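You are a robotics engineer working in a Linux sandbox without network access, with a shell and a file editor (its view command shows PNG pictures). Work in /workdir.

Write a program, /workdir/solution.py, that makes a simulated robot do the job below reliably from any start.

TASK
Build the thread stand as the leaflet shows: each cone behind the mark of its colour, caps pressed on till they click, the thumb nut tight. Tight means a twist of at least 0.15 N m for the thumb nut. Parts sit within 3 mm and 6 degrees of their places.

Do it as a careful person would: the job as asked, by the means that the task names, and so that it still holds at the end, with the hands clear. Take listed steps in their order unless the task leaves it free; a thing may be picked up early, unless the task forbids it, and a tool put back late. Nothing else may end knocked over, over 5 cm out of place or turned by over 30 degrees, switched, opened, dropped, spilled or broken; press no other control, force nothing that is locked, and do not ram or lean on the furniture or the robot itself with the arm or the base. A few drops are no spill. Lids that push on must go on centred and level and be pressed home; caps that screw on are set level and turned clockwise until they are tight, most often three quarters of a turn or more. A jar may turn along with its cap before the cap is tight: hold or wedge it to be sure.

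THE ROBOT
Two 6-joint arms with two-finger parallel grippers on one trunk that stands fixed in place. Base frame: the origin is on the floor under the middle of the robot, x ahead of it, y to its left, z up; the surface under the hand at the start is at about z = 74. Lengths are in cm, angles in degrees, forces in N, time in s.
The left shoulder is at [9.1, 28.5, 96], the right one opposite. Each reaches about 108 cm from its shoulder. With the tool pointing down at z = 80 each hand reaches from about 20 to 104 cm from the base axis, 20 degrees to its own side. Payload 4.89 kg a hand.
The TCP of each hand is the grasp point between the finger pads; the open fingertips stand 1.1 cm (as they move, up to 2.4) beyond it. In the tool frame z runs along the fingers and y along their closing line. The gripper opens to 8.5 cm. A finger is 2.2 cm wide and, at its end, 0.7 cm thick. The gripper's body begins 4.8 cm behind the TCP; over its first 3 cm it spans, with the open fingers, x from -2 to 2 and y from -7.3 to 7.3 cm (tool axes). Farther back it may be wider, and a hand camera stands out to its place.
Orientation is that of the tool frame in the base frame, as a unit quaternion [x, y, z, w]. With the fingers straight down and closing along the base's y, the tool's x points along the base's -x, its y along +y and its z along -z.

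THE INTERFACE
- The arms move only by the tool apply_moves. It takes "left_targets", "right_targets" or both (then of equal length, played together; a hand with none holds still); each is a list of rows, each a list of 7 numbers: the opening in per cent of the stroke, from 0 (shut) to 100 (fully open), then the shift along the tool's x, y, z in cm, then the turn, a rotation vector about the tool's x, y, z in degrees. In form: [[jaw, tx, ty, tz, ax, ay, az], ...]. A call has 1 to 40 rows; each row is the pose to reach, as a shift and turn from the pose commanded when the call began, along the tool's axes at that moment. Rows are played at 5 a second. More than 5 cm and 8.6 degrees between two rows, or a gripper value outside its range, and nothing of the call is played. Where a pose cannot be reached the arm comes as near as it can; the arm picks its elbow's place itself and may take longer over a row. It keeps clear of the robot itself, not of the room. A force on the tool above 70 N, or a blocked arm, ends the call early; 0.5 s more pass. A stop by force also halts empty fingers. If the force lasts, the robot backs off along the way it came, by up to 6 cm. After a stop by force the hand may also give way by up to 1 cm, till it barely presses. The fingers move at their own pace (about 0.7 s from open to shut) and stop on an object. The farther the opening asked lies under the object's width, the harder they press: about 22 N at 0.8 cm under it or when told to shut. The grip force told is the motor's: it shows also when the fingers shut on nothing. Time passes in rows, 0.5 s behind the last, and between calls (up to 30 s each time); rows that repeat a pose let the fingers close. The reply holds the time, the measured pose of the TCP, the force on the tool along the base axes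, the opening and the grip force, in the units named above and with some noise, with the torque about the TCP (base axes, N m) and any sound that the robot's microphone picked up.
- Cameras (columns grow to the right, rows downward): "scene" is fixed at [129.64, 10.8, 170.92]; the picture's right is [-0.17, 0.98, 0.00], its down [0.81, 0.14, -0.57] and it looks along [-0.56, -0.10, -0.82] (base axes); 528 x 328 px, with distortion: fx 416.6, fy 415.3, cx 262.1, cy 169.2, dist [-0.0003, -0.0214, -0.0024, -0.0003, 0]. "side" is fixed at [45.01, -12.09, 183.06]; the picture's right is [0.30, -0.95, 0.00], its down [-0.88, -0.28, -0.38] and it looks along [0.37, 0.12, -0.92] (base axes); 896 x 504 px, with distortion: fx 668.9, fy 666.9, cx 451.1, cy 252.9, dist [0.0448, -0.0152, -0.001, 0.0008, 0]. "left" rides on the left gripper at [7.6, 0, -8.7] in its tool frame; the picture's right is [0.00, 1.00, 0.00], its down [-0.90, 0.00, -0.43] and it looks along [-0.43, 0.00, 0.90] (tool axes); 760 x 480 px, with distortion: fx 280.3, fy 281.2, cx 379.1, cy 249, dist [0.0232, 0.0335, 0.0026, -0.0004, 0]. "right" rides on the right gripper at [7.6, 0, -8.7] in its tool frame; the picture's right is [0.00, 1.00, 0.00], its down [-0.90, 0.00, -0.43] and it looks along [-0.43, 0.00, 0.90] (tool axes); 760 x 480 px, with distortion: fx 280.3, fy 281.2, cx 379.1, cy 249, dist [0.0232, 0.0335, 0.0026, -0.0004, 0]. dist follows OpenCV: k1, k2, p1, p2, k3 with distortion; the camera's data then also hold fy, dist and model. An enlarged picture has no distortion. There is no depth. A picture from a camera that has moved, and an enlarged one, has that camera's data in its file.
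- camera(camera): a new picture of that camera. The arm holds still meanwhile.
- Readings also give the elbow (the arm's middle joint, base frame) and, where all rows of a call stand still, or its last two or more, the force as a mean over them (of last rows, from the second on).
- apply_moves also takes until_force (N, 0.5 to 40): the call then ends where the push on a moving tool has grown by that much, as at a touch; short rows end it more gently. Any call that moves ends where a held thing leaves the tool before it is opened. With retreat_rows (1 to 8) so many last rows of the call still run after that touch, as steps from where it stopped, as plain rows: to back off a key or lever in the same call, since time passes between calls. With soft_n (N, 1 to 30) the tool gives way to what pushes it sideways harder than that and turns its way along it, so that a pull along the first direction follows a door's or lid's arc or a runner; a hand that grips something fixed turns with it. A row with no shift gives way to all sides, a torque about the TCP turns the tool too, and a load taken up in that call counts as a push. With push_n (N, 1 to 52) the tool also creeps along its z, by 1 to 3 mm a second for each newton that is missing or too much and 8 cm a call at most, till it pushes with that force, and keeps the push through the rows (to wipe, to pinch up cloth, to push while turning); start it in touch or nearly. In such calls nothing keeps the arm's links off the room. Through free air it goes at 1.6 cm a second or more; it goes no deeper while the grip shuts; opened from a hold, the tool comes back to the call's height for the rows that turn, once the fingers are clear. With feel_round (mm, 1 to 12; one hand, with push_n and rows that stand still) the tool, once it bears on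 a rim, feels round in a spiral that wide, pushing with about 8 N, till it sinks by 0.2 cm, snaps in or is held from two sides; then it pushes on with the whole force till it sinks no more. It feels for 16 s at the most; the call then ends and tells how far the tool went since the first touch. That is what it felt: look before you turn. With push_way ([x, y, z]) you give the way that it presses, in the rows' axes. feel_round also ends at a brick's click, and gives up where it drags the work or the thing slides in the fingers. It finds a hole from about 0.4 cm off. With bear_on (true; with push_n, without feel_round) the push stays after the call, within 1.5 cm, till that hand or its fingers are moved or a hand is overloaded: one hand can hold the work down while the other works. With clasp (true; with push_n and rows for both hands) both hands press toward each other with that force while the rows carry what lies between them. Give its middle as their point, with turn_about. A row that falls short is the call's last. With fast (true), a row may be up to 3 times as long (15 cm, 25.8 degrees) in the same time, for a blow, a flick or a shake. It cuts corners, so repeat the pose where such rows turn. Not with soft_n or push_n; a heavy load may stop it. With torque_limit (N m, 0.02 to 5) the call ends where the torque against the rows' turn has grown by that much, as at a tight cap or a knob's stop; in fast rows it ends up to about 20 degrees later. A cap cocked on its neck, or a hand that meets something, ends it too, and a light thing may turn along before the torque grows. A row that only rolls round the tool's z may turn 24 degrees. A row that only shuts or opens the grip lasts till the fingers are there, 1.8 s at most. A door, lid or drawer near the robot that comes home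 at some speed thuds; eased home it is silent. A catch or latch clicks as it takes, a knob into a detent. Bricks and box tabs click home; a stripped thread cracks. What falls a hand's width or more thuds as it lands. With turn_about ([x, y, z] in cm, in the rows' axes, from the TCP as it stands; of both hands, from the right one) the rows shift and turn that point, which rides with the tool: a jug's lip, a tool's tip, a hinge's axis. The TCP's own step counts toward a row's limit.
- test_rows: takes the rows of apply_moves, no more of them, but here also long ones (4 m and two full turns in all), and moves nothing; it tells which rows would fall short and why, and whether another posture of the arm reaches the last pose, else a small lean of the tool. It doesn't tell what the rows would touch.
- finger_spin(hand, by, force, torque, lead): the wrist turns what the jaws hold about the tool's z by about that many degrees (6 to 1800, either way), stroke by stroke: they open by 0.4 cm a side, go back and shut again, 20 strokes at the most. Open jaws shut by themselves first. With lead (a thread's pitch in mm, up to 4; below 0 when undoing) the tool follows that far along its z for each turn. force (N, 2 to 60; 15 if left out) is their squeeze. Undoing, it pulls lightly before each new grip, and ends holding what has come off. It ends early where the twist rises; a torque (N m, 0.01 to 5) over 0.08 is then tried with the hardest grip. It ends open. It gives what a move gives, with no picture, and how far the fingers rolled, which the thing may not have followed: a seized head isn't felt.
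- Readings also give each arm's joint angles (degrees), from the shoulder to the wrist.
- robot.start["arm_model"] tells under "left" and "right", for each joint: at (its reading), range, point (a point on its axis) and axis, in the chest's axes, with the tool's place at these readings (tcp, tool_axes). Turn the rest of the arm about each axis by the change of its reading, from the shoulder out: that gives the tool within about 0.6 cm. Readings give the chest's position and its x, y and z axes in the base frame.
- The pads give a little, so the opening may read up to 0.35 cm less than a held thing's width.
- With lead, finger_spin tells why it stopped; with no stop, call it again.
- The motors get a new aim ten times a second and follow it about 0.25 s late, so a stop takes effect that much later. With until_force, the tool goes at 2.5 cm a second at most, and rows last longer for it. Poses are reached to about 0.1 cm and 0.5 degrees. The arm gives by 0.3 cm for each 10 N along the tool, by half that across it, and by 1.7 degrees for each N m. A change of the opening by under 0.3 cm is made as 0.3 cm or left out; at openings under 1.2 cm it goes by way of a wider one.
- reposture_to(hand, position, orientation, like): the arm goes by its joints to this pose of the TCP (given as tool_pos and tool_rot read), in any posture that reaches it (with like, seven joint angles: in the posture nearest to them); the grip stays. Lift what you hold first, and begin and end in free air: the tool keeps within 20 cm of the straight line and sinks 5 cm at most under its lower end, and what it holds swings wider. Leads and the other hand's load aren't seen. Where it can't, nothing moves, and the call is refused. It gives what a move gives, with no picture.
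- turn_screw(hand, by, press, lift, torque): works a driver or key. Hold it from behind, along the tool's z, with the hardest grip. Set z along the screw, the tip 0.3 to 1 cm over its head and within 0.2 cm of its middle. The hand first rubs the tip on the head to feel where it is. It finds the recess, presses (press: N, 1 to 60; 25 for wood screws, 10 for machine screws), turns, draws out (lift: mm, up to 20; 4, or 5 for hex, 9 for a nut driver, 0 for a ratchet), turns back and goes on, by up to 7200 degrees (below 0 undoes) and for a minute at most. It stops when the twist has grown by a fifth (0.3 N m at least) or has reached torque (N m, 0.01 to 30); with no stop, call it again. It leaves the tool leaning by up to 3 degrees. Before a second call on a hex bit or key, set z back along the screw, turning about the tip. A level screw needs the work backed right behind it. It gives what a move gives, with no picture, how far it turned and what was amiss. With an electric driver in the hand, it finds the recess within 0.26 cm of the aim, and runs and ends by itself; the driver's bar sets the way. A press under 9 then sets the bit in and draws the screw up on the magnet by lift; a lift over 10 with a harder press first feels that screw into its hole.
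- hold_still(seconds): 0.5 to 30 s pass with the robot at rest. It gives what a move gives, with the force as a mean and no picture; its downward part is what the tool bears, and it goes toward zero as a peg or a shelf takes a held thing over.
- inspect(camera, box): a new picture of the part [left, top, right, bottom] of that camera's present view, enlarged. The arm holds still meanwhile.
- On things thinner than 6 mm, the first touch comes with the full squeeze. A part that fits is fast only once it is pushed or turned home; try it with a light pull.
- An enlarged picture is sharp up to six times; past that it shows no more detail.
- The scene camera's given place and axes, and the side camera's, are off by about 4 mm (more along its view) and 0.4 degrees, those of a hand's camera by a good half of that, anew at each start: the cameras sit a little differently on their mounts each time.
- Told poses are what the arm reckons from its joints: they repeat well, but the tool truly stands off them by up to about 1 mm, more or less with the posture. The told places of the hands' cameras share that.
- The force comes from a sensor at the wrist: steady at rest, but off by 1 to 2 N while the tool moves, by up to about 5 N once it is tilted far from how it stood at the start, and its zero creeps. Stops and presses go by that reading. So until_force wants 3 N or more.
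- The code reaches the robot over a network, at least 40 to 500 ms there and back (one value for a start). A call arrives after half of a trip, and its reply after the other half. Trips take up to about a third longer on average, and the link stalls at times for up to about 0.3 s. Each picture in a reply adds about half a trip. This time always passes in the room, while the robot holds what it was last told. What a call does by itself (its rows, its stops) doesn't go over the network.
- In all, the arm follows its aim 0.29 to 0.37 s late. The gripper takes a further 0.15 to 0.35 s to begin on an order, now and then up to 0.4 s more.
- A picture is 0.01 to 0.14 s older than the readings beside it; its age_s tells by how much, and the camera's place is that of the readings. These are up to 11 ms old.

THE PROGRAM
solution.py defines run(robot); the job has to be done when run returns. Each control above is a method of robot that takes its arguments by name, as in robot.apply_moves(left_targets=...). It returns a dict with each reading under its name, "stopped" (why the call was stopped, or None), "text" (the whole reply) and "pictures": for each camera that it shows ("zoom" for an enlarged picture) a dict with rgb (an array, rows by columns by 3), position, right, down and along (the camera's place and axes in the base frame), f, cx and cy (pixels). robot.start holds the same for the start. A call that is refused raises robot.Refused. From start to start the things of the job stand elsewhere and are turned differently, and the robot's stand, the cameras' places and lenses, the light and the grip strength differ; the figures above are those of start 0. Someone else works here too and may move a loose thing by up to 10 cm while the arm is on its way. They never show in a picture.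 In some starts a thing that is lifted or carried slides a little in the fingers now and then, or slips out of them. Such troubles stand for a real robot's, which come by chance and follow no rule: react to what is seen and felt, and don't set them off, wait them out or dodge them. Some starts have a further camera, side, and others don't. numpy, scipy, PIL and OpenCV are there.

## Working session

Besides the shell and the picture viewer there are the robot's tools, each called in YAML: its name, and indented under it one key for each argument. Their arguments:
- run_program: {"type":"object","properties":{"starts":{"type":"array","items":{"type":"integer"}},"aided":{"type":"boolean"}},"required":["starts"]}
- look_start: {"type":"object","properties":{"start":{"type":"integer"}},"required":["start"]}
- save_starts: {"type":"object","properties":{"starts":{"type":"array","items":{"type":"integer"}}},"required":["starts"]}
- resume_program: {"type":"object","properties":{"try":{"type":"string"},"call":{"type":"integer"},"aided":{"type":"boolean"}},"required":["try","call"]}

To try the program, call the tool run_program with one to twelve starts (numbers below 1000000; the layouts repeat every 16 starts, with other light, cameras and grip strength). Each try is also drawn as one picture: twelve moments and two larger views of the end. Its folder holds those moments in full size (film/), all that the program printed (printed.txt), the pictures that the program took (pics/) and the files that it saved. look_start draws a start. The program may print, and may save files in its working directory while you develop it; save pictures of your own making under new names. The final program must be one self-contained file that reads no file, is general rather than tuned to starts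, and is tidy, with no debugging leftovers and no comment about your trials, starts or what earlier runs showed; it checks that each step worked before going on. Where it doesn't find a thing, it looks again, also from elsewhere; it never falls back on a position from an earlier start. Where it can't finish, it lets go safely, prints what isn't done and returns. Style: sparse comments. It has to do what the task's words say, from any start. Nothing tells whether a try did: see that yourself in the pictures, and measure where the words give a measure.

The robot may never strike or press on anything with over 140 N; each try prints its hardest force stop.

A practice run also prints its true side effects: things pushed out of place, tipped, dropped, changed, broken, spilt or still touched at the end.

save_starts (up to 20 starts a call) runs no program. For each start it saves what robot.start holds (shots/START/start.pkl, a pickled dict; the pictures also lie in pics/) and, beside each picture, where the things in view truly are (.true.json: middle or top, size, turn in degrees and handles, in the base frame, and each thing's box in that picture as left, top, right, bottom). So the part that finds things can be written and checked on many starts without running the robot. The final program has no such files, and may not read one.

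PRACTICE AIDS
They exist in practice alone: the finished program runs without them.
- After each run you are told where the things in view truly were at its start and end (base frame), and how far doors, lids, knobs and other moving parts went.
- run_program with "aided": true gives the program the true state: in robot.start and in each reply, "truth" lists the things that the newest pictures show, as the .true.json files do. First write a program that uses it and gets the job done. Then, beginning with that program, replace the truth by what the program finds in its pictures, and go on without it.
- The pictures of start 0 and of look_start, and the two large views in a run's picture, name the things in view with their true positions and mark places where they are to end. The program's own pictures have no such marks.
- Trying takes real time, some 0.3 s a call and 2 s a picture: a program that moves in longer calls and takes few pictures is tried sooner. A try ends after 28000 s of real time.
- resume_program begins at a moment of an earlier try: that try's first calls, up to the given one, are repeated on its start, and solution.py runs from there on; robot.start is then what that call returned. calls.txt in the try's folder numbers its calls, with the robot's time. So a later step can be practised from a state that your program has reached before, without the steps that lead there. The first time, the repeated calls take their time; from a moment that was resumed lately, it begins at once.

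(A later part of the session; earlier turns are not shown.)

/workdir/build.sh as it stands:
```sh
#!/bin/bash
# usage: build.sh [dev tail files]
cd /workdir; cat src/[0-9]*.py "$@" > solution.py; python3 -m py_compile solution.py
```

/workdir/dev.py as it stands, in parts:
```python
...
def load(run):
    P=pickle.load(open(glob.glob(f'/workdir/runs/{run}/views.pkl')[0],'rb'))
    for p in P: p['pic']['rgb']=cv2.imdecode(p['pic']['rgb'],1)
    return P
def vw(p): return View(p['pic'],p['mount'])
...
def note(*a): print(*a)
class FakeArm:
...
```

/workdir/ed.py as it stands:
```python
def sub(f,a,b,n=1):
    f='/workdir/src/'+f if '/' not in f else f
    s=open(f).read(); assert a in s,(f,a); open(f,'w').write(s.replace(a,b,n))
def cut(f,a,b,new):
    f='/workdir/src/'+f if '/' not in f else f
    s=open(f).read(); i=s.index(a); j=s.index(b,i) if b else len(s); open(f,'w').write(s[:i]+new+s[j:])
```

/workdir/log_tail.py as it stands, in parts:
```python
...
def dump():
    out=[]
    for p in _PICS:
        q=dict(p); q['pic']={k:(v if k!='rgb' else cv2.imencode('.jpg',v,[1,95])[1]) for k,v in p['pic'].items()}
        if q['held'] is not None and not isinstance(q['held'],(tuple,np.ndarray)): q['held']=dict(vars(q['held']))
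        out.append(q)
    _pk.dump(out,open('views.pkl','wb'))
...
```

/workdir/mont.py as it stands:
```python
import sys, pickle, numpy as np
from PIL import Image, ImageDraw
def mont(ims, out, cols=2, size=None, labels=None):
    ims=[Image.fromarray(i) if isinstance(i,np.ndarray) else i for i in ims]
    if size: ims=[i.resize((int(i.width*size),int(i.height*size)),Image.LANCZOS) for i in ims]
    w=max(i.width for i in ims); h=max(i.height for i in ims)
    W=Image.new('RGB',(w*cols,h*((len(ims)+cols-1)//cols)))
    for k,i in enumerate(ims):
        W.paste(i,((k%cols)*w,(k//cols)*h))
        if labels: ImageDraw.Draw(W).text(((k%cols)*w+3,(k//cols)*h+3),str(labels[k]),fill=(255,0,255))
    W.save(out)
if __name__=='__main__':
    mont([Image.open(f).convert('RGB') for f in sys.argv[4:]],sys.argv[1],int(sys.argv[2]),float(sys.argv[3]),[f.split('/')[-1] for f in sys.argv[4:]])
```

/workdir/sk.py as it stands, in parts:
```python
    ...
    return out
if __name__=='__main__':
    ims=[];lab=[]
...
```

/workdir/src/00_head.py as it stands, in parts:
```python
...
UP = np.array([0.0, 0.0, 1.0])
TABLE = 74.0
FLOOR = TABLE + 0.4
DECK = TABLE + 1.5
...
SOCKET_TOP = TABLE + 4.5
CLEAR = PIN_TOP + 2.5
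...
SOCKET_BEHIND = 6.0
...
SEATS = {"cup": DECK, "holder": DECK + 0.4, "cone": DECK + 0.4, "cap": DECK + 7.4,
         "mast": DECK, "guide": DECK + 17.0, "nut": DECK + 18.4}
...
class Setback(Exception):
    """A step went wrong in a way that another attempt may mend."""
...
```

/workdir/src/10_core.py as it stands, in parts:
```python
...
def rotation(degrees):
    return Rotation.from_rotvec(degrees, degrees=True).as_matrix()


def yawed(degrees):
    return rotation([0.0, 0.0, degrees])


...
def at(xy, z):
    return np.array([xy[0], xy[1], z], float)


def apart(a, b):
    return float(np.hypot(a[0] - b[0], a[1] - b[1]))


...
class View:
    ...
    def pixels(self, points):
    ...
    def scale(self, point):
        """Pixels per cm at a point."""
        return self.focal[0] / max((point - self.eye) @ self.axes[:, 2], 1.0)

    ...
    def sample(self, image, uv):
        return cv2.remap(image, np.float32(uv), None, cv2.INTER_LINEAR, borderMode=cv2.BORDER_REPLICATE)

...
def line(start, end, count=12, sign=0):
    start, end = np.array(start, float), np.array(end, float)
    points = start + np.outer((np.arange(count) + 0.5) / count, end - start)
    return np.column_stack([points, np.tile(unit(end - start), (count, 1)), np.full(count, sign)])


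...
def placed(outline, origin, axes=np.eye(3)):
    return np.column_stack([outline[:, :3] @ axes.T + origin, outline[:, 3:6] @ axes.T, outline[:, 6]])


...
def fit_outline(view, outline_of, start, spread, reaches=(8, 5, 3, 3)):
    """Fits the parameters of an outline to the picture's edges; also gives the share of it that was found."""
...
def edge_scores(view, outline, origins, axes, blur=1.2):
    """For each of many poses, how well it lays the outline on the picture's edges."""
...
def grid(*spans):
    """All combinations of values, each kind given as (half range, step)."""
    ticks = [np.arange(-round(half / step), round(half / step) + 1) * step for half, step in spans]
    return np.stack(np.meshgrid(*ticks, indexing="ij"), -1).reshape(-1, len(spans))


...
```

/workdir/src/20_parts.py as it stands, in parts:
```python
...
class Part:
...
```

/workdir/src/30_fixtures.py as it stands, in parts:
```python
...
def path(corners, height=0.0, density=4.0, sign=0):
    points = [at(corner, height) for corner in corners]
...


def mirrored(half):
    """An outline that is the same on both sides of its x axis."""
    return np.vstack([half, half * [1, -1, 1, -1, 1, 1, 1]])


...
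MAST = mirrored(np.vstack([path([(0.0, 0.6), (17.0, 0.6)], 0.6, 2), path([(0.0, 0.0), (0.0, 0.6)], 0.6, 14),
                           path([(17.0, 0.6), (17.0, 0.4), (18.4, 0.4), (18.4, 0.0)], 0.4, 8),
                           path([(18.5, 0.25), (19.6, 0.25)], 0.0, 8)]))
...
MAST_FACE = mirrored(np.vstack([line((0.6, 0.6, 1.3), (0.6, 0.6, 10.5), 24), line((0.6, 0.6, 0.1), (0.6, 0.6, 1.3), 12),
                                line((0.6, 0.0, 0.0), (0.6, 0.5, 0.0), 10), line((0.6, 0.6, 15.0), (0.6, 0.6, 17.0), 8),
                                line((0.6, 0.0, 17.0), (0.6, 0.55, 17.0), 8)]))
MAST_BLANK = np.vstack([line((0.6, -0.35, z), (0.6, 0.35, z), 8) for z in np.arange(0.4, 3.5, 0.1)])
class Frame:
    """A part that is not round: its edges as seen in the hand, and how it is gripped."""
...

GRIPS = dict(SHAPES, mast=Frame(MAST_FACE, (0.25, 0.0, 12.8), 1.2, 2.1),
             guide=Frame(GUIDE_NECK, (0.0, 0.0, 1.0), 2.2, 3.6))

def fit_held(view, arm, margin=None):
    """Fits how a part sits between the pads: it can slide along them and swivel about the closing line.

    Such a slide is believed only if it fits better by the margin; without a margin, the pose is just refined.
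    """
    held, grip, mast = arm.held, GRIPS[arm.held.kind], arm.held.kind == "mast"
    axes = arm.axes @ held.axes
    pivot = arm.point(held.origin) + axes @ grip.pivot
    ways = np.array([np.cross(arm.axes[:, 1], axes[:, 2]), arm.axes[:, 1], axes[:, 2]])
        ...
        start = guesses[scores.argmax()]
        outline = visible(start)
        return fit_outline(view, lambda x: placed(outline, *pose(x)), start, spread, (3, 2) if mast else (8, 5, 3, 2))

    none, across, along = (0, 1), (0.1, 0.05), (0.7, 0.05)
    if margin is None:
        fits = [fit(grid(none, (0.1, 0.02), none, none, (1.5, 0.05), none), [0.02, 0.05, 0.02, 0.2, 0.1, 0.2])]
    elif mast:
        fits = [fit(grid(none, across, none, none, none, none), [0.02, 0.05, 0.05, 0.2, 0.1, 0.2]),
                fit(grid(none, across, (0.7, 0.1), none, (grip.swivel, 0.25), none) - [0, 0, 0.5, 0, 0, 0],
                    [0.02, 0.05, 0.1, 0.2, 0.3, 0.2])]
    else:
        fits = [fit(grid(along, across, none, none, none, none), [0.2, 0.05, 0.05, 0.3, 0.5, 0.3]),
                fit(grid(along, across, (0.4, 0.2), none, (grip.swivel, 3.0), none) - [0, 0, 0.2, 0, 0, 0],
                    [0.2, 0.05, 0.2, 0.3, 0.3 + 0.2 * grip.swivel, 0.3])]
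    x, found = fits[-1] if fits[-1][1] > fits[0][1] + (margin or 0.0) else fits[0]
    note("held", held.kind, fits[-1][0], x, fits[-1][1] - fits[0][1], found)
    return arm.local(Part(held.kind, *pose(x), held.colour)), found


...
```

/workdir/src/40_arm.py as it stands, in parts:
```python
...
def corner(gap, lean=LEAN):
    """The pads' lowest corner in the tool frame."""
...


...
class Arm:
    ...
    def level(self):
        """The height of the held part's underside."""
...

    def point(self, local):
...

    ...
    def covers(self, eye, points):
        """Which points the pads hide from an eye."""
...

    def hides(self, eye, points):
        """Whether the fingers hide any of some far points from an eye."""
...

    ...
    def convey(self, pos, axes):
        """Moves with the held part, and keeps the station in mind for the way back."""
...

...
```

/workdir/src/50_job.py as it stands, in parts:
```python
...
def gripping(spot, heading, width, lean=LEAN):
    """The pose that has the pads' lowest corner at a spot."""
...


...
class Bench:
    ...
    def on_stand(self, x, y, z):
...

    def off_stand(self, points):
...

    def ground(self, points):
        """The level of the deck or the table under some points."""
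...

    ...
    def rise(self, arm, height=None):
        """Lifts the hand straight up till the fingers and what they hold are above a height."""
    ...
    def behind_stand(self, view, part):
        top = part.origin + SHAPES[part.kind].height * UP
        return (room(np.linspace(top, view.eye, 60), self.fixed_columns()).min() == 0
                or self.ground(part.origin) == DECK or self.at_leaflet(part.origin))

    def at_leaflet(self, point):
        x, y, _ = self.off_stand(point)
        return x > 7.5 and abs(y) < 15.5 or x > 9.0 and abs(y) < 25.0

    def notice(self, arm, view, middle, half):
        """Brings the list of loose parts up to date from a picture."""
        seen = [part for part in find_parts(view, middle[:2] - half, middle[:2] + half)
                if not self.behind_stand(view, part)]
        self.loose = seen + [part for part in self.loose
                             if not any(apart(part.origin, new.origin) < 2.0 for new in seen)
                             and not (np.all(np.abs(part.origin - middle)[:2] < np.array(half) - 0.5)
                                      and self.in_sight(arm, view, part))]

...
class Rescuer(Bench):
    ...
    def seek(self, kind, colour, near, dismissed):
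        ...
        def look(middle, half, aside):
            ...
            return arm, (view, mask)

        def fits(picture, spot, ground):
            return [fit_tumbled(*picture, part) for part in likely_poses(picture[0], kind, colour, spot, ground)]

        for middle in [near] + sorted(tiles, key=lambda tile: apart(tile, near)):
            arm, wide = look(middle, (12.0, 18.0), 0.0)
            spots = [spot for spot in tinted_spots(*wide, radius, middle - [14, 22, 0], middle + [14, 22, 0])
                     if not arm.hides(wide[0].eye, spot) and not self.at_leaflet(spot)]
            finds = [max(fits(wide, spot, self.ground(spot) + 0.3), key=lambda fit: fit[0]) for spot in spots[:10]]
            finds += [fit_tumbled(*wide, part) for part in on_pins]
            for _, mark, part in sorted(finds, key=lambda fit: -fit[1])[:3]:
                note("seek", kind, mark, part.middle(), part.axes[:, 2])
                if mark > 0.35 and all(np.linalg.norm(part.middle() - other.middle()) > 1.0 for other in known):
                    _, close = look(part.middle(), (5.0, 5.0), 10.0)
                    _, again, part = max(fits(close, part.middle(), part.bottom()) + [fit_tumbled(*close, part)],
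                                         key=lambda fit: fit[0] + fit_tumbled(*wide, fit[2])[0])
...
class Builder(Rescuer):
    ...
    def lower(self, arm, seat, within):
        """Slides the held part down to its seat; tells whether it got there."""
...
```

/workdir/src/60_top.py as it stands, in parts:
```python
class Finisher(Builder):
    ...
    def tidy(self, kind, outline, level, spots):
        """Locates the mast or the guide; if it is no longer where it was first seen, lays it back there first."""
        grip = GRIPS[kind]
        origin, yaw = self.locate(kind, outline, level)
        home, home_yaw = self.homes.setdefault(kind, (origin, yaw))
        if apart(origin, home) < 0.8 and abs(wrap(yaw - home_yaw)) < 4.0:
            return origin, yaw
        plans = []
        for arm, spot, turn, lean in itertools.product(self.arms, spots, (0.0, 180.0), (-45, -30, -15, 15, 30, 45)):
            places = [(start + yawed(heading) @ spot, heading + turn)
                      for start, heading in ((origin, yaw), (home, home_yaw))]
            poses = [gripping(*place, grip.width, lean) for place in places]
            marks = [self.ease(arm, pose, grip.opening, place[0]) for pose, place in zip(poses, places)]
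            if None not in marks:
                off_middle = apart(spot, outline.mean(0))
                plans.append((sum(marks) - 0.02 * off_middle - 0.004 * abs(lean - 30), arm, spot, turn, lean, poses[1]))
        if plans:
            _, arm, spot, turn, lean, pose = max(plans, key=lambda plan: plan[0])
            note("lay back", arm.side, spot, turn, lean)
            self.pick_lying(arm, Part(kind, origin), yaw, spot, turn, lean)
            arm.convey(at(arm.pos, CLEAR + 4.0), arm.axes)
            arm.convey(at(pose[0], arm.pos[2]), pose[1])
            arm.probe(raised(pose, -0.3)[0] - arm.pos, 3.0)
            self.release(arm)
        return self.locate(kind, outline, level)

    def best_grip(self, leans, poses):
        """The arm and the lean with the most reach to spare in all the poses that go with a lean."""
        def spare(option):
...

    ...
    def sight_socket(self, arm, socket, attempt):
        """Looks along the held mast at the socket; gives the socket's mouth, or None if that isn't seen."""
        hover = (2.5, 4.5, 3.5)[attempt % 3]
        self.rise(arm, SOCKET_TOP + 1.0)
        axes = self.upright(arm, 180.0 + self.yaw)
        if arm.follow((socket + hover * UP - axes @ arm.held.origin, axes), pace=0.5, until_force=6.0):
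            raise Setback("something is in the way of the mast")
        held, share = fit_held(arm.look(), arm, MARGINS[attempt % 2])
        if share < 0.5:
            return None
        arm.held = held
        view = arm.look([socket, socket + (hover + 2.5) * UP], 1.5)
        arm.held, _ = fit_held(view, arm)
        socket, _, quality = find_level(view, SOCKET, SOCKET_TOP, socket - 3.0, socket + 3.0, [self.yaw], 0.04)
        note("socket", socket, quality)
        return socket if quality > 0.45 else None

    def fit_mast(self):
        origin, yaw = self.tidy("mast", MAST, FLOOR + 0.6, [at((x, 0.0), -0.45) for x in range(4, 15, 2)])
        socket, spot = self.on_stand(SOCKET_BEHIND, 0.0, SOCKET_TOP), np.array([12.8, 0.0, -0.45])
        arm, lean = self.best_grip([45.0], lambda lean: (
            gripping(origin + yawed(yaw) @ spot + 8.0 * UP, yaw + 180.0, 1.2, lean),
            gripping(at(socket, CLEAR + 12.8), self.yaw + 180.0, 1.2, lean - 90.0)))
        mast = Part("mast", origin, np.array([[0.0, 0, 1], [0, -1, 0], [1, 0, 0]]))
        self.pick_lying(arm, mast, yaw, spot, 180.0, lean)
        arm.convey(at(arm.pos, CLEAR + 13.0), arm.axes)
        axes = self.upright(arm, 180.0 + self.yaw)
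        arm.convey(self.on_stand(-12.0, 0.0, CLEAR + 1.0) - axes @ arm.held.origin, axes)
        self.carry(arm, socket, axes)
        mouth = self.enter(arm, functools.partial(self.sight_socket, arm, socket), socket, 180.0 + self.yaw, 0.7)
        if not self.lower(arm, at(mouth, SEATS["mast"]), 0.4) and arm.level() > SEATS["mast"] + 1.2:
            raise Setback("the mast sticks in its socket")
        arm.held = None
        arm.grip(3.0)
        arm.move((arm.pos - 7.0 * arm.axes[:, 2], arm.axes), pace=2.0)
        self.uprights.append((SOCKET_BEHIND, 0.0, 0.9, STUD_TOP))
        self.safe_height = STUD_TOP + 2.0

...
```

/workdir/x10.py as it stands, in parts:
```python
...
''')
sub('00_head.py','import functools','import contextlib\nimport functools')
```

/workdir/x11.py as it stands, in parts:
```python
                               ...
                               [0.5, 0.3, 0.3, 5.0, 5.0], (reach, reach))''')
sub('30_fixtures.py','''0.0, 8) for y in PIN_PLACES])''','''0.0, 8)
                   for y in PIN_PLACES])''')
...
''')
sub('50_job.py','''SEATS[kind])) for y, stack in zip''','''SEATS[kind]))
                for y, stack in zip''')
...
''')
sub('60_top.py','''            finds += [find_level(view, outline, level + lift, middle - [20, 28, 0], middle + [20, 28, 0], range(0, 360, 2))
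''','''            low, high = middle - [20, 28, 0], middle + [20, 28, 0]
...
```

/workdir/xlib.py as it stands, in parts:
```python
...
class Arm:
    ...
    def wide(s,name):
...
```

View /workdir/o.png

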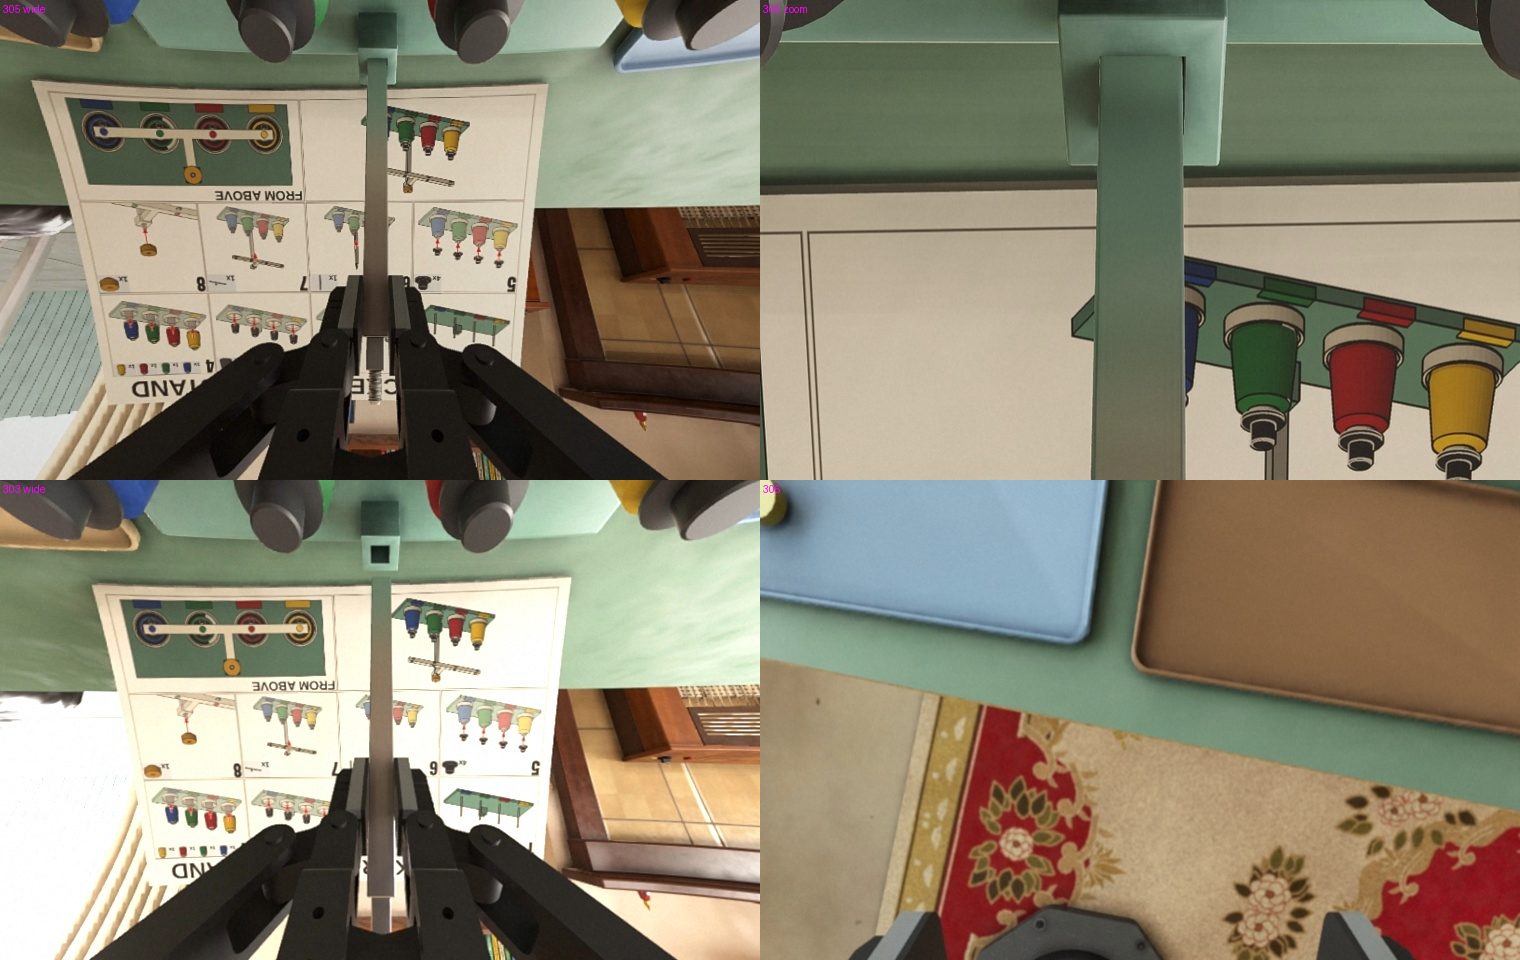

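```bash
cd /workdir && cat > q4.py <<'EOF'
from dev import *
import os
out=[]
for d in sorted(glob.glob('runs/0[123]*_start*')):
    n=os.path.basename(d)
    if int(n[:3])<16 or not os.path.exists(d+'/views.pkl'): continue
    try: P=pickle.load(open(d+'/views.pkl','rb'))
    except Exception as e: continue
    for k,p in enumerate(P):
        if p['who']=='sight_socket' and p['pic']['f']<300:
            p=dict(p); p['name']=f'{n}:{k}'; out.append(p)
pickle.dump(out,open('mastwide.pkl','wb')); print(len(out))
EOF
python3 q4.py; cat > q5.py <<'EOF'
from dev import *
import dev
dev.note=lambda *a:None
D=pickle.load(open('mastwide.pkl','rb'))
for p in D: p['pic']['rgb']=cv2.imdecode(p['pic']['rgb'],1)
def trial(view,arm,edges):
    held,grip=arm.held,GRIPS['mast']
    axes = arm.axes @ held.axes
    pivot = arm.point(held.origin) + axes @ grip.pivot
    ways = np.array([np.cross(arm.axes[:, 1], axes[:, 2]), arm.axes[:, 1], axes[:, 2]])
    def pose(x):
        turned = rotation(x[..., 3:] @ ways) @ axes
        return pivot + x[..., :3] @ ways - turned @ grip.pivot, turned
    def visible(x):
        return edges[~arm.covers(view.eye, placed(edges, *pose(x))[:, :3])]
    def fit(guesses, spread):
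        blur = 0.025 * view.scale(pivot) + 0.3
        scores = edge_scores(view, visible(guesses.mean(0)), *pose(guesses), blur)
        scores -= edge_scores(view, MAST_BLANK, *pose(guesses), blur)
        start = guesses[scores.argmax()]
        outline = visible(start)
        return fit_outline(view, lambda x: placed(outline, *pose(x)), start, spread, (3, 2))
    none, across = (0, 1), (0.1, 0.05)
    fits=[fit(grid(none, across, none, none, none, none), [0.02, 0.05, 0.05, 0.2, 0.1, 0.2])]
    for s in (0.5,2.0,3.5,5.0):
        fits.append(fit(grid(none, across, (0.7, 0.1), none, (9, 0.25), none) - [0, 0, s, 0, 0, 0],[0.02, 0.05, 0.1, 0.2, 0.3, 0.2]))
    return fits
TEN=mirrored(np.vstack([line((.4,.4,17.3),(.4,.4,18.4),8),line((.4,0,18.4),(.4,.38,18.4),6)]))
if __name__=='__main__':
  E=np.vstack([MAST_FACE,TEN]) if len(sys.argv)>1 else MAST_FACE
  for p in D:
    f=trial(vw(p),FakeArm(p),E)
    print(p['name'][:16].ljust(16),' | '.join('%.2f %5.2f %4.1f'%(s,x[2],x[4]) for x,s in f))
EOF
(python3 q5.py > a.txt &) ; python3 q5.py t > b.txt; sleep 3; cat b.txt | tail -60; grep 305 a.txt
```

```text
43
016_start160:71  0.64 -0.02  0.0 | 0.78 -0.06 -1.2 | 0.69 -1.48 -6.8 | 0.52 -2.84 -8.9 | 0.47 -5.66  3.1
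016_start161:71  0.73 -0.03  0.0 | 0.78 -0.06 -0.2 | 0.65 -1.48 -5.9 | 0.58 -2.74 -9.1 | 0.50 -5.67  1.6
016_start162:79  0.73  0.01 -0.0 | 0.72  0.01 -0.5 | 0.74 -1.42 -6.2 | 0.43 -2.81 -9.0 | 0.40 -5.73  4.3
016_start162:81  0.68 -0.05  0.0 | 0.81 -0.08 -1.3 | 0.64 -1.50 -7.1 | 0.40 -2.80 -9.0 | 0.48 -5.66 -2.2
016_start162:83  0.80  0.05  0.0 | 0.72 -0.29 -3.2 | 0.72 -1.39 -7.7 | 0.45 -2.81 -8.8 | 0.39 -5.69  9.0
016_start163:73  0.55 -0.02  0.0 | 0.57 -0.21 -1.7 | 0.56 -1.57 -9.0 | 0.51 -2.76 -9.1 | 0.32 -5.71  2.0
016_start164:71  0.60 -0.01  0.0 | 0.72 -0.58 -3.6 | 0.72 -1.43 -6.7 | 0.44 -2.81 -9.0 | 0.39 -5.69  4.3
016_start165:78  0.78  0.01 -0.0 | 0.82 -0.29 -1.7 | 0.66 -1.41 -6.1 | 0.33 -2.80 -9.0 | 0.62 -5.67  3.1
016_start167:79  0.66  0.02 -0.0 | 0.71 -0.61 -2.8 | 0.57 -1.40 -5.9 | 0.55 -2.77 -9.1 | 0.29 -5.73  3.7
016_start172:78  0.70  0.04 -0.0 | 0.82 -0.40 -2.2 | 0.70 -1.37 -5.9 | 0.68 -2.80 -9.0 | 0.50 -5.67  2.1
018_start180:71  0.57  0.03 -0.0 | 0.70 -0.29 -2.0 | 0.65 -1.39 -6.2 | 0.65 -2.81 -8.9 | 0.48 -5.68  2.1
018_start180:73  0.66  0.05 -0.0 | 0.73 -0.27 -2.0 | 0.65 -1.37 -6.2 | 0.60 -2.81 -7.2 | 0.47 -5.70  9.0
018_start182:92  0.61  0.04 -0.0 | 0.70 -0.19 -1.9 | 0.62 -1.39 -6.6 | 0.64 -2.78 -9.0 | 0.47 -5.68  9.0
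018_start183:77  0.77  0.01 -0.0 | 0.81 -0.01 -0.5 | 0.59 -1.33 -5.7 | 0.57 -2.73 -9.2 | 0.40 -5.64  3.4
018_start185:75  0.72  0.04 -0.0 | 0.76 -0.39 -1.9 | 0.67 -1.47 -6.1 | 0.56 -2.83 -8.4 | 0.43 -5.69  2.4
018_start186:71  0.71  0.00  0.0 | 0.74 -0.10 -0.5 | 0.72 -1.40 -5.4 | 0.78 -2.85 -8.6 | 0.55 -5.66  2.8
018_start186:73  0.67  0.03 -0.0 | 0.84 -0.06 -0.7 | 0.76 -1.47 -6.2 | 0.52 -2.80 -8.7 | 0.41 -5.68  9.0
018_start189:74  0.74 -0.04  0.0 | 0.80 -0.21 -0.5 | 0.74 -1.53 -5.6 | 0.59 -2.83 -8.9 | 0.39 -5.74  2.8
018_start189:76  0.63 -0.02  0.0 | 0.80 -0.19  0.0 | 0.74 -1.60 -5.4 | 0.48 -2.72 -9.2 | 0.54 -5.49 -8.7
018_start190:74  0.66  0.01 -0.0 | 0.86 -0.02 -0.6 | 0.61 -1.47 -6.4 | 0.56 -2.82 -9.0 | 0.51 -5.70  3.5
018_start193:71  0.68 -0.00  0.0 | 0.74 -0.09 -0.3 | 0.69 -1.42 -5.4 | 0.59 -2.77 -9.0 | 0.41 -5.45  2.7
018_start193:73  0.64 -0.01 -0.0 | 0.64 -0.11  0.3 | 0.67 -1.43 -5.6 | 0.55 -2.75 -9.1 | 0.42 -5.70  9.0
022_start182:77  0.57 -0.01 -0.0 | 0.73 -0.03 -0.8 | 0.66 -1.34 -6.0 | 0.59 -2.81 -8.5 | 0.53 -5.72  2.6
022_start187:78  0.54 -0.01  0.0 | 0.80 -0.09 -1.0 | 0.65 -1.51 -6.6 | 0.55 -2.76 -9.1 | 0.42 -5.67  2.3
022_start191:72  0.61  0.03  0.0 | 0.61 -0.49 -7.7 | 0.63 -1.38 -8.0 | 0.57 -2.85 -8.4 | 0.38 -5.71  3.5
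023_start191:88  0.50  0.01 -0.0 | 0.71 -0.39 -2.9 | 0.58 -1.30 -6.4 | 0.38 -2.83 -9.0 | 0.49 -5.63  3.5
023_start207:99  0.78  0.03 -0.0 | 0.84 -0.07 -0.7 | 0.69 -1.40 -5.5 | 0.54 -3.00 -8.2 | 0.44 -5.70  9.0
026_start207:22  0.68  0.02 -0.0 | 0.86  0.01 -0.6 | 0.71 -1.42 -6.0 | 0.60 -2.80 -7.2 | 0.39 -5.69  9.0
027_start212:88  0.51  0.04 -0.0 | 0.62  0.07 -0.3 | 0.59 -1.47 -6.4 | 0.49 -2.82 -8.9 | 0.53 -5.67  2.9
027_start214:157 0.67  0.02 -0.0 | 0.78 -0.30 -1.7 | 0.67 -1.31 -5.5 | 0.58 -2.93 -8.0 | 0.34 -5.70  9.0
027_start216:101 0.67  0.01 -0.0 | 0.80 -0.09 -0.6 | 0.72 -1.51 -6.3 | 0.66 -2.70 -9.0 | 0.36 -5.65  2.6
030_start300:79  0.66  0.03 -0.0 | 0.64 -0.09 -4.7 | 0.72 -1.49 -6.0 | 0.59 -2.78 -8.2 | 0.44 -5.72  9.0
030_start301:97  0.67  0.03 -0.0 | 0.56 -0.37 -4.2 | 0.76 -1.29 -5.9 | 0.50 -2.80 -6.0 | 0.56 -4.41 -8.7
030_start302:86  0.75  0.01 -0.0 | 0.77 -0.01 -0.5 | 0.64 -1.33 -5.5 | 0.56 -2.86 -8.8 | 0.41 -5.69  9.0
030_start303:74  0.61  0.03 -0.0 | 0.71 -0.08 -0.8 | 0.57 -1.50 -9.0 | 0.55 -2.80 -9.0 | 0.52 -5.69  1.9
030_start304:74  0.80  0.03 -0.0 | 0.69 -0.08 -0.7 | 0.80 -1.49 -6.2 | 0.64 -2.78 -9.0 | 0.53 -5.52  3.7
030_start305:71  0.53 -0.02  0.0 | 0.63 -0.80 -3.0 | 0.58 -2.70 -2.2 | 0.66 -2.95 -3.2 | 0.55 -4.28 -7.7
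030_start306:96  0.56 -0.02  0.0 | 0.55 -0.09 -0.2 | 0.51 -1.46 -7.0 | 0.53 -2.92 -8.7 | 0.40 -5.65  3.3
030_start307:81  0.61 -0.03  0.0 | 0.81 -0.32 -2.2 | 0.75 -1.49 -6.7 | 0.54 -2.76 -9.0 | 0.49 -5.71  9.0
030_start308:93  0.62 -0.01  0.0 | 0.74 -0.30 -3.0 | 0.55 -1.72 -8.3 | 0.47 -2.81 -9.0 | 0.49 -5.71  9.0
030_start309:72  0.67  0.00 -0.0 | 0.78 -0.00 -0.5 | 0.55 -1.43 -6.3 | 0.53 -2.85 -8.9 | 0.53 -5.58  3.3
030_start310:71  0.72  0.02 -0.0 | 0.88 -0.05 -0.6 | 0.70 -1.47 -6.1 | 0.55 -2.80 -7.2 | 0.53 -5.71  9.0
030_start311:76  0.76 -0.03  0.0 | 0.72 -0.10 -1.5 | 0.67 -1.47 -6.8 | 0.43 -2.75 -9.0 | 0.53 -5.67  2.5
030_start305:71  0.56  0.00 -0.0 | 0.70 -0.78 -3.0 | 0.63 -1.29  2.5 | 0.67 -2.91 -3.0 | 0.49 -4.61 -9.0
```

```bash
cd /workdir && cat > q6.py <<'EOF'
from dev import *
D=pickle.load(open('mastwide.pkl','rb'))
ims=[];lab=[]
for p in D[::3]+[D[36]]:
    im=cv2.imdecode(p['pic']['rgb'],1)[250:480,335:425]
    ims.append(cv2.resize(im,None,fx=2,fy=2,interpolation=cv2.INTER_CUBIC)); lab.append(p['name'][4:])
mont(ims,'o.png',8,None,lab)
EOF
python3 q6.py
```

```text
(no output)
```

View /workdir/o.png

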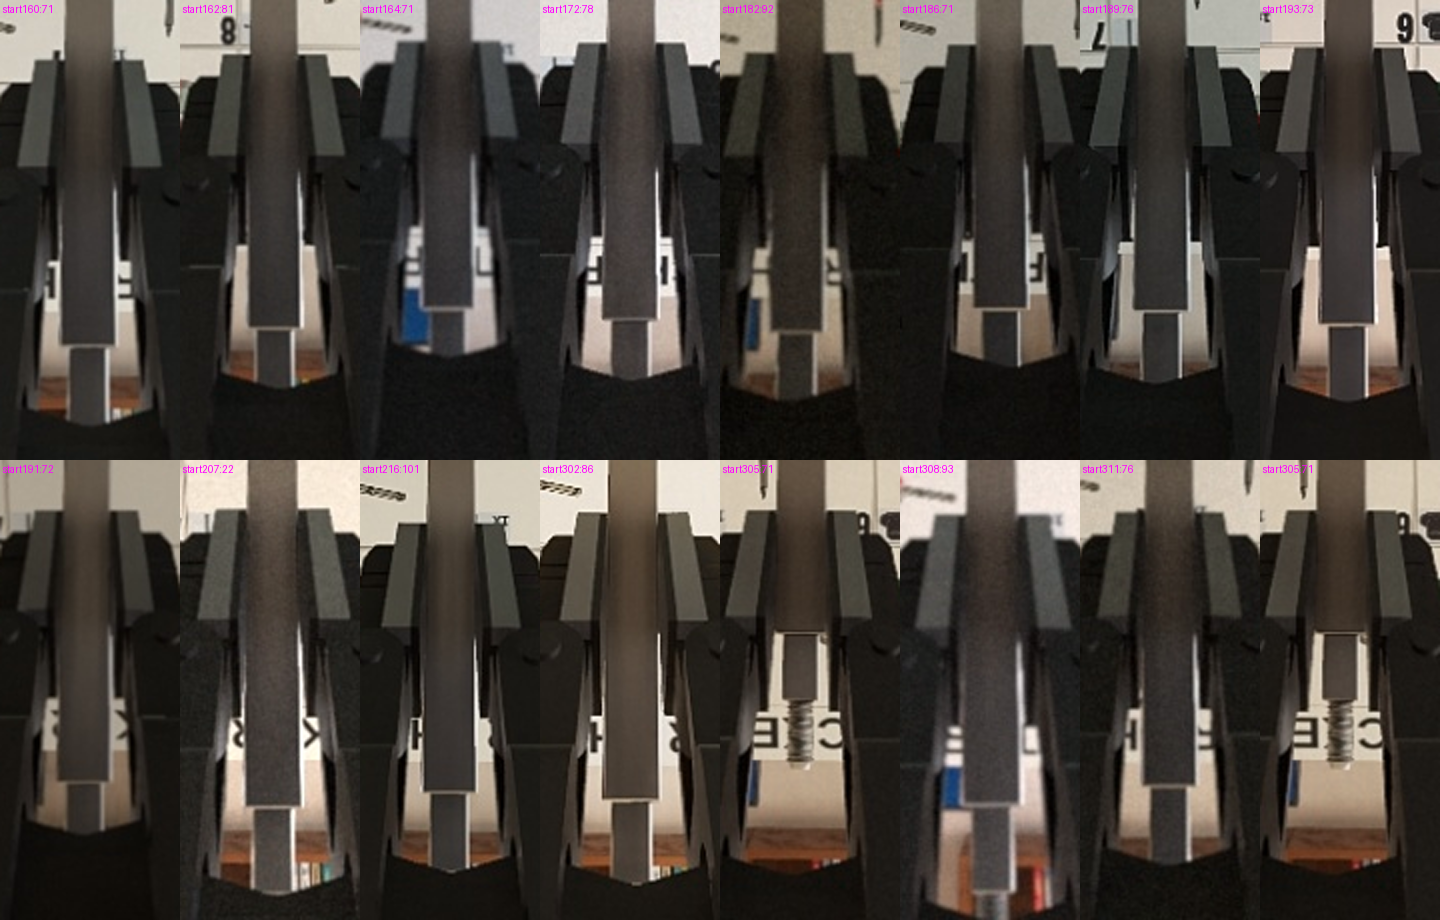

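```bash
cd /workdir && cat > q7.py <<'EOF'
from dev import *
D=pickle.load(open('mastwide.pkl','rb'))
for p in D:
    p['pic']['rgb']=cv2.imdecode(p['pic']['rgb'],1)
    view,arm=vw(p),FakeArm(p)
    h=np.arange(11.0,17.8,0.05)
    pts=np.stack(np.broadcast_arrays(0.6,np.linspace(-.3,.3,5),h[:,None]),-1)
    prof=view.sample(view.log,view.pixels(arm.point(arm.held.origin)+pts@(arm.axes@arm.held.axes).T)).mean((1,2))
    st=np.abs(prof[4:]-2*prof[2:-2]+prof[:-4]); hh=h[2:-2]
    i=np.argmax(st>0.06); j=i+np.argmax(st[i:i+8])
    print(p['name'][4:16].ljust(13),'%.2f peak %.2f before %.3f'%(hh[j],st[j],st[:max(j-7,1)].max()),end=' ; ' if D.index(p)%2==0 else '\n') if False else print(p['name'][4:16].ljust(13),'%.2f peak %.2f before %.3f'%(hh[j],st[j],st[:max(j-7,1)].max()))
EOF
python3 q7.py | paste - - 
```

```text
start160:71   17.00 peak 0.72 before 0.027	start161:71   17.00 peak 0.92 before 0.018
start162:79   17.05 peak 0.70 before 0.022	start162:81   17.00 peak 0.85 before 0.024
start162:83   17.10 peak 0.79 before 0.025	start163:73   16.90 peak 0.69 before 0.022
start164:71   17.05 peak 0.78 before 0.037	start165:78   17.05 peak 0.61 before 0.027
start167:79   16.95 peak 0.66 before 0.018	start172:78   17.00 peak 0.40 before 0.034
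start180:71   17.00 peak 0.46 before 0.041	start180:73   17.00 peak 0.35 before 0.022
start182:92   17.10 peak 0.66 before 0.056	start183:77   17.05 peak 0.66 before 0.021
start185:75   17.00 peak 0.48 before 0.018	start186:71   16.95 peak 1.08 before 0.023
start186:73   17.00 peak 1.14 before 0.034	start189:74   16.85 peak 1.00 before 0.027
start189:76   16.85 peak 1.00 before 0.026	start190:74   17.00 peak 0.53 before 0.025
start193:71   16.95 peak 0.96 before 0.027	start193:73   16.95 peak 1.00 before 0.030
start182:77   14.60 peak 0.07 before 0.055	start187:78   17.00 peak 0.40 before 0.019
start191:72   17.10 peak 0.48 before 0.016	start191:88   17.10 peak 0.21 before 0.018
start207:99   16.20 peak 0.07 before 0.037	start207:22   17.05 peak 0.78 before 0.036
start212:88   17.00 peak 0.32 before 0.030	start214:157  17.05 peak 0.54 before 0.024
start216:101  16.95 peak 0.73 before 0.014	start300:79   17.00 peak 0.59 before 0.047
start301:97   17.10 peak 0.40 before 0.017	start302:86   17.05 peak 0.97 before 0.021
start303:74   17.00 peak 0.49 before 0.030	start304:74   17.00 peak 0.70 before 0.048
start305:71   14.05 peak 0.20 before 0.023	start306:96   17.05 peak 0.39 before 0.026
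start307:81   17.00 peak 0.48 before 0.042	start308:93   16.75 peak 0.55 before 0.048
start309:72   17.05 peak 0.73 before 0.037	start310:71   17.00 peak 0.56 before 0.053
start311:76   17.00 peak 0.75 before 0.047	
```

```bash
cd /workdir && cat > x12.py <<'EOF'
from ed import *
sub('00_head.py','FLOOR = TABLE + 0.4','TABLE_FRONT = 60.0\nFLOOR = TABLE + 0.4')
sub('30_fixtures.py','Frame(MAST_FACE, (0.25, 0.0, 12.8), 1.2, 2.1)','Frame(MAST_FACE, (0.25, 0.0, 0.0), 1.2, 2.1)')
sub('30_fixtures.py','''def fit_held(view''','''def slid_mast(view, arm):
    """The held mast, shifted along its length to where its shoulder shows as the first edge across its smooth face."""
    held, heights = arm.held, np.arange(11.0, 17.8, 0.05)
    face = np.stack(np.broadcast_arrays(0.6, np.linspace(-0.3, 0.3, 5), heights[:, None]), -1)
    points = arm.point(held.origin) + face @ (arm.axes @ held.axes).T
    shade = view.sample(view.log, view.pixels(points)).mean((1, 2))
    edges = np.abs(shade[4:] - 2 * shade[2:-2] + shade[:-4])
    first = np.argmax(edges > 0.13)
    slide = 17.0 - heights[2 + first + edges[first:first + 8].argmax()]
    note("slide", slide, edges.max())
    if edges.max() <= 0.13 or abs(slide) < 0.12:
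        return held
    return Part(held.kind, held.origin - slide * held.axes[:, 2], held.axes)


def fit_held(view''')
sub('30_fixtures.py','''    pivot = arm.point(held.origin) + axes @ grip.pivot
''','''    gripped = grip.pivot + mast * UP * ((corner(arm.gap) - held.origin) @ held.axes[:, 2])
    pivot = arm.point(held.origin) + axes @ gripped
''')
sub('30_fixtures.py','ways - turned @ grip.pivot, turned','ways - turned @ gripped, turned')
sub('30_fixtures.py','''        fits = [fit(grid(none, across, none, none, none, none), [0.02, 0.05, 0.05, 0.2, 0.1, 0.2]),
                fit(grid(none, across, (0.7, 0.1), none, (grip.swivel, 0.25), none) - [0, 0, 0.5, 0, 0, 0],
                    [0.02, 0.05, 0.1, 0.2, 0.3, 0.2])]
''','''        fits = [fit(grid(none, across, none, none, none, none), [0.02, 0.05, 0.05, 0.2, 0.1, 0.2]),
                fit(grid(none, across, none, none, (grip.swivel, 0.25), none), [0.02, 0.05, 0.05, 0.2, 0.3, 0.2])]
''')
sub('50_job.py','''self.ground(part.origin) == DECK or self.at_leaflet(part.origin))

    def at_leaflet(self, point):
        x, y, _ = self.off_stand(point)
        return x > 7.5 and abs(y) < 15.5 or x > 9.0 and abs(y) < 25.0
''','''self.ground(part.origin) == DECK)

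    def on_table(self, point):
        """Whether a point is on the table and clear of the leaflet, whose drawings look like parts."""
        x, y, _ = self.off_stand(point)
        leaflet = x > 7.5 and abs(y) < 15.5 or x > 9.0 and abs(y) < 25.0
        return point[0] > TABLE_FRONT and abs(y) < 62.0 and not leaflet
''')
sub('50_job.py','if not self.behind_stand(view, part)]','if self.on_table(part.origin) and not self.behind_stand(view, part)]')
sub('50_job.py','if not arm.hides(wide[0].eye, spot) and not self.at_leaflet(spot)]','if self.on_table(spot) and not arm.hides(wide[0].eye, spot)]')
sub('60_top.py','''        self.rise(arm, SOCKET_TOP + 1.0)
''','''        arm.held = slid_mast(arm.look(), arm)
        self.rise(arm, SOCKET_TOP + 1.0)
''')
cut('60_top.py','    def fit_mast(self):','        mast = Part(','''    def fit_mast(self):
        origin, yaw = self.tidy("mast", MAST, FLOOR + 0.6, [at((x, 0.0), -0.45) for x in (13.0, 6.5, 15.0, 4.5, 10.0)])
        socket = self.on_stand(SOCKET_BEHIND, 0.0, SOCKET_TOP)
        spot = np.array([(12.8, 15.0)[self.retries // 2 % 2], 0.0, -0.45])
        arm, lean = self.best_grip([45.0], lambda lean: (
            gripping(origin + yawed(yaw) @ spot + 8.0 * UP, yaw + 180.0, 1.2, lean),
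            gripping(at(socket, CLEAR + spot[0]), self.yaw + 180.0, 1.2, lean - 90.0)))
''')
sub('60_top.py','arm.convey(at(arm.pos, CLEAR + 13.0), arm.axes)','arm.convey(at(arm.pos, CLEAR + spot[0]), arm.axes)')
sub('60_top.py','''        if not self.lower(arm, at(mouth, SEATS["mast"]), 0.4) and arm.level() > SEATS["mast"] + 1.2:
            raise Setback("the mast sticks in its socket")
''','''        if not self.lower(arm, at(mouth, SEATS["mast"]), 0.4):
            arm.held = slid_mast(arm.look(), arm)
            if arm.level() > SEATS["mast"] + 1.2:
                raise Setback("the mast sticks in its socket")
''')
sub('60_top.py','''        for arm, spot, turn, lean in itertools.product(self.arms, spots, (0.0, 180.0), (-45, -30, -15, 15, 30, 45)):
''','''        ranked = [((index + 1 - self.retries) % len(spots), spot) for index, spot in enumerate(spots)]
        leans = (-45, -30, -15, 15, 30, 45)
        for arm, (rank, spot), turn, lean in itertools.product(self.arms, ranked, (0.0, 180.0), leans):
''')
sub('60_top.py','''                off_middle = apart(spot, outline.mean(0))
                plans.append((sum(marks) - 0.02 * off_middle - 0.004''','''                plans.append((sum(marks) - 0.3 * rank - 0.004''')
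EOF
python3 x12.py && cat > q8.py <<'EOF'
from dev import *
import dev
L=[]
dev.note=lambda *a:L.append(a)
D=pickle.load(open('mastwide.pkl','rb'))
for p in D:
    p['pic']['rgb']=cv2.imdecode(p['pic']['rgb'],1)
    view,arm=vw(p),FakeArm(p)
    arm.held=slid_mast(view,arm); s=L[-1][1]
    h,f=fit_held(view,arm,0.1); a=L[-1]
    print(p['name'][9:16].ljust(7),'slide %5.2f swivel %5.2f gain %5.2f found %.2f'%(s,a[2][4],a[4],f))
EOF
python3 q8.py | paste - - 
```

```text
160:71  slide -0.00 swivel -1.05 gain  0.17 found 0.89	161:71  slide -0.00 swivel  0.04 gain -0.01 found 0.85
162:79  slide -0.05 swivel -0.51 gain  0.06 found 0.73	162:81  slide -0.00 swivel -0.92 gain  0.13 found 0.72
162:83  slide -0.10 swivel -1.91 gain -0.02 found 0.84	163:73  slide  0.10 swivel -0.76 gain  0.16 found 0.73
164:71  slide -0.05 swivel -1.20 gain  0.12 found 0.78	165:78  slide -0.05 swivel -0.49 gain  0.05 found 0.82
167:79  slide  0.05 swivel -0.44 gain  0.04 found 0.74	172:78  slide -0.00 swivel -4.50 gain  0.01 found 0.70
180:71  slide -0.00 swivel -0.74 gain  0.13 found 0.71	180:73  slide -0.00 swivel -0.89 gain  0.09 found 0.74
182:92  slide -0.10 swivel -3.25 gain  0.20 found 0.82	183:77  slide -0.05 swivel -0.49 gain  0.04 found 0.84
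185:75  slide -0.00 swivel -0.30 gain  0.04 found 0.85	186:71  slide  0.05 swivel  0.05 gain  0.06 found 0.75
186:73  slide -0.00 swivel -0.41 gain  0.09 found 0.73	189:74  slide  0.15 swivel -0.21 gain -0.03 found 0.85
189:76  slide  0.15 swivel  0.06 gain  0.00 found 0.89	190:74  slide -0.00 swivel -0.59 gain  0.23 found 0.81
193:71  slide  0.05 swivel  0.08 gain -0.01 found 0.76	193:73  slide  0.05 swivel -0.06 gain -0.02 found 0.67
182:77  slide -0.05 swivel -0.76 gain  0.19 found 0.80	187:78  slide -0.00 swivel -0.63 gain  0.28 found 0.63
191:72  slide -0.10 swivel -4.99 gain -0.01 found 0.65	191:88  slide -0.10 swivel -1.18 gain  0.19 found 0.73
207:99  slide -0.00 swivel -0.49 gain  0.08 found 0.72	207:22  slide -0.05 swivel -0.65 gain  0.17 found 0.80
212:88  slide -0.00 swivel -0.74 gain  0.05 found 0.64	214:157 slide -0.05 swivel -0.40 gain  0.17 found 0.88
216:101 slide  0.05 swivel -0.20 gain -0.01 found 0.69	300:79  slide -0.00 swivel -4.48 gain -0.01 found 0.63
301:97  slide -0.10 swivel -5.74 gain  0.01 found 0.70	302:86  slide -0.05 swivel -0.45 gain  0.06 found 0.79
303:74  slide -0.00 swivel -3.01 gain  0.05 found 0.66	304:74  slide -0.00 swivel -0.26 gain -0.02 found 0.82
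305:71  slide  2.95 swivel -2.72 gain  0.06 found 0.64	306:96  slide -0.05 swivel  0.38 gain  0.06 found 0.61
307:81  slide -0.00 swivel -0.94 gain  0.04 found 0.65	308:93  slide  0.25 swivel -0.83 gain  0.04 found 0.60
309:72  slide -0.05 swivel -0.55 gain  0.13 found 0.88	310:71  slide -0.00 swivel -0.37 gain  0.07 found 0.80
311:76  slide -0.00 swivel -1.08 gain  0.00 found 0.73	
```

```bash
cd /workdir && cat ck.sh res2.py; grep CHECKPOINT runs/030_start305/log.txt | tail -2;  grep CHECKPOINT runs/030_start306/log.txt | tail -1
```

```text
#!/bin/bash
# ck.sh run name -> ck_tail.py
echo "BLOB='$(base64 -w0 /workdir/runs/$1/ck_$2.pkl)'" > /workdir/ck_tail.py; grep "CHECKPOINT $2 " /workdir/runs/$1/log.txt
@guarded
def run(robot):
    job=restore(robot,BLOB,Job)
    job.homes={}
    for a in job.arms: a.route=[]
    steps=job.steps()[-LEFT:][:2]
    try:
        for name,step in steps:
            note('=====',name); job.attempt(step)
    except GiveUp as e: print(e)
    job.let_go()
CHECKPOINT 5 300
CHECKPOINT 4 323
CHECKPOINT 2 445
```

```bash
cd /workdir && ./ck.sh 030_start305 4; echo LEFT=4 >> ck_tail.py; cat > sab4.py <<'EOF'

_take=Arm.take; _N=[0]
def _tk(self,part,*a):
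    ok=_take(self,part,*a)
    if ok and part.kind=='mast' and _PL[0]: self.held.origin=self.held.origin+_PL[0]*self.held.axes[:,2]
    return ok
Arm.take=_tk
_PL=[0.]; _pl=Finisher.pick_lying
def _p(self,arm,part,yaw,spot,turn,lean):
    import sys as _s
    _PL[0]=0.
    if _s._getframe(1).f_code.co_name=='fit_mast' and SHIFT and _N[0]==0:
        _N[0]+=1; _PL[0]=SHIFT; spot=spot+[SHIFT,0,0]
    _pl(self,arm,part,yaw,spot,turn,lean)
Finisher.pick_lying=_p
EOF
echo "SHIFT=0" >> ck_tail.py; ./build.sh log_tail.py ck_tail.py sab4.py res2.py
```

```text
CHECKPOINT 4 323
```

resume_program:
  try: "030_start305"
  call: 323

```text
start 305: the program ran to its end; ended at 844 s after 47 calls; force stops 0; side effects: none; picture: runs/031_start305/film.png
truly, at the start (base frame, cm): thread stand base middle [87.8, -5.4, 79.1], turned -91.0 degrees; cone cup middle [71.4, 16.6, 75.1], turned -90.0 degrees; cone holder middle [71.4, 24.5, 75.9], turned -90.0 degrees; yellow overlocker cone middle [88.9, -29.2, 77.9], turned -92.0 degrees; cone cup middle [81.0, 24.5, 75.1], turned -90.0 degrees; cone holder middle [81.0, 16.6, 75.9], turned -90.0 degrees; red overlocker cone middle [90.6, 16.6, 77.9], turned -90.0 degrees; cone cup middle [69.7, -28.6, 75.1], turned -92.0 degrees; cone holder middle [79.3, -28.9, 75.9], turned -92.0 degrees; green overlocker cone middle [88.4, -45.0, 77.9], turned -92.0 degrees; cone cup middle [79.1, -36.8, 75.1], turned -92.0 degrees; cone holder middle [69.5, -36.5, 75.9], turned -92.0 degrees; blue overlocker cone middle [90.6, 32.4, 77.9], turned -90.0 degrees; square mast middle [67.9, -5.9, 75.0], turned 38.0 degrees; thread guide middle [73.5, -6.0, 75.1], turned 90.0 degrees; cone cap middle [81.0, 32.4,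 75.4], turned -90.0 degrees
truly, at the end (base frame, cm): thread stand base middle [87.8, -5.4, 79.1], turned -91.0 degrees; cone cup middle [86.2, -1.5, 76.2], turned -85.0 degrees; cone holder middle [86.3, 6.3, 77.4], turned -102.0 degrees; yellow overlocker cone middle [86.3, 6.3, 79.4], turned -68.0 degrees; cone cup middle [86.3, 6.2, 76.2], turned -103.0 degrees; cone holder middle [86.2, -1.5, 77.4], turned -98.0 degrees; red overlocker cone middle [86.2, -1.4, 79.4], turned -106.0 degrees; cone cup middle [86.1, -9.3, 76.2], turned -80.0 degrees; cone holder middle [86.1, -9.3, 77.4], turned -75.0 degrees; green overlocker cone middle [86.1, -9.2, 79.4], turned -68.0 degrees; cone cup middle [86.0, -17.1, 76.2], turned -79.0 degrees; cone holder middle [86.0, -17.1, 77.4], turned -79.0 degrees; blue overlocker cone middle [86.0, -17.0, 79.4], turned -118.0 degrees; square mast middle [92.0, -5.5, 85.3], turned -1.0 degrees; thread guide middle [88.6, -5.4, 93.1], turned -91.0 degrees; cone cap middle [86.3, 6.3, 83.9], turned -108.0 degrees
```

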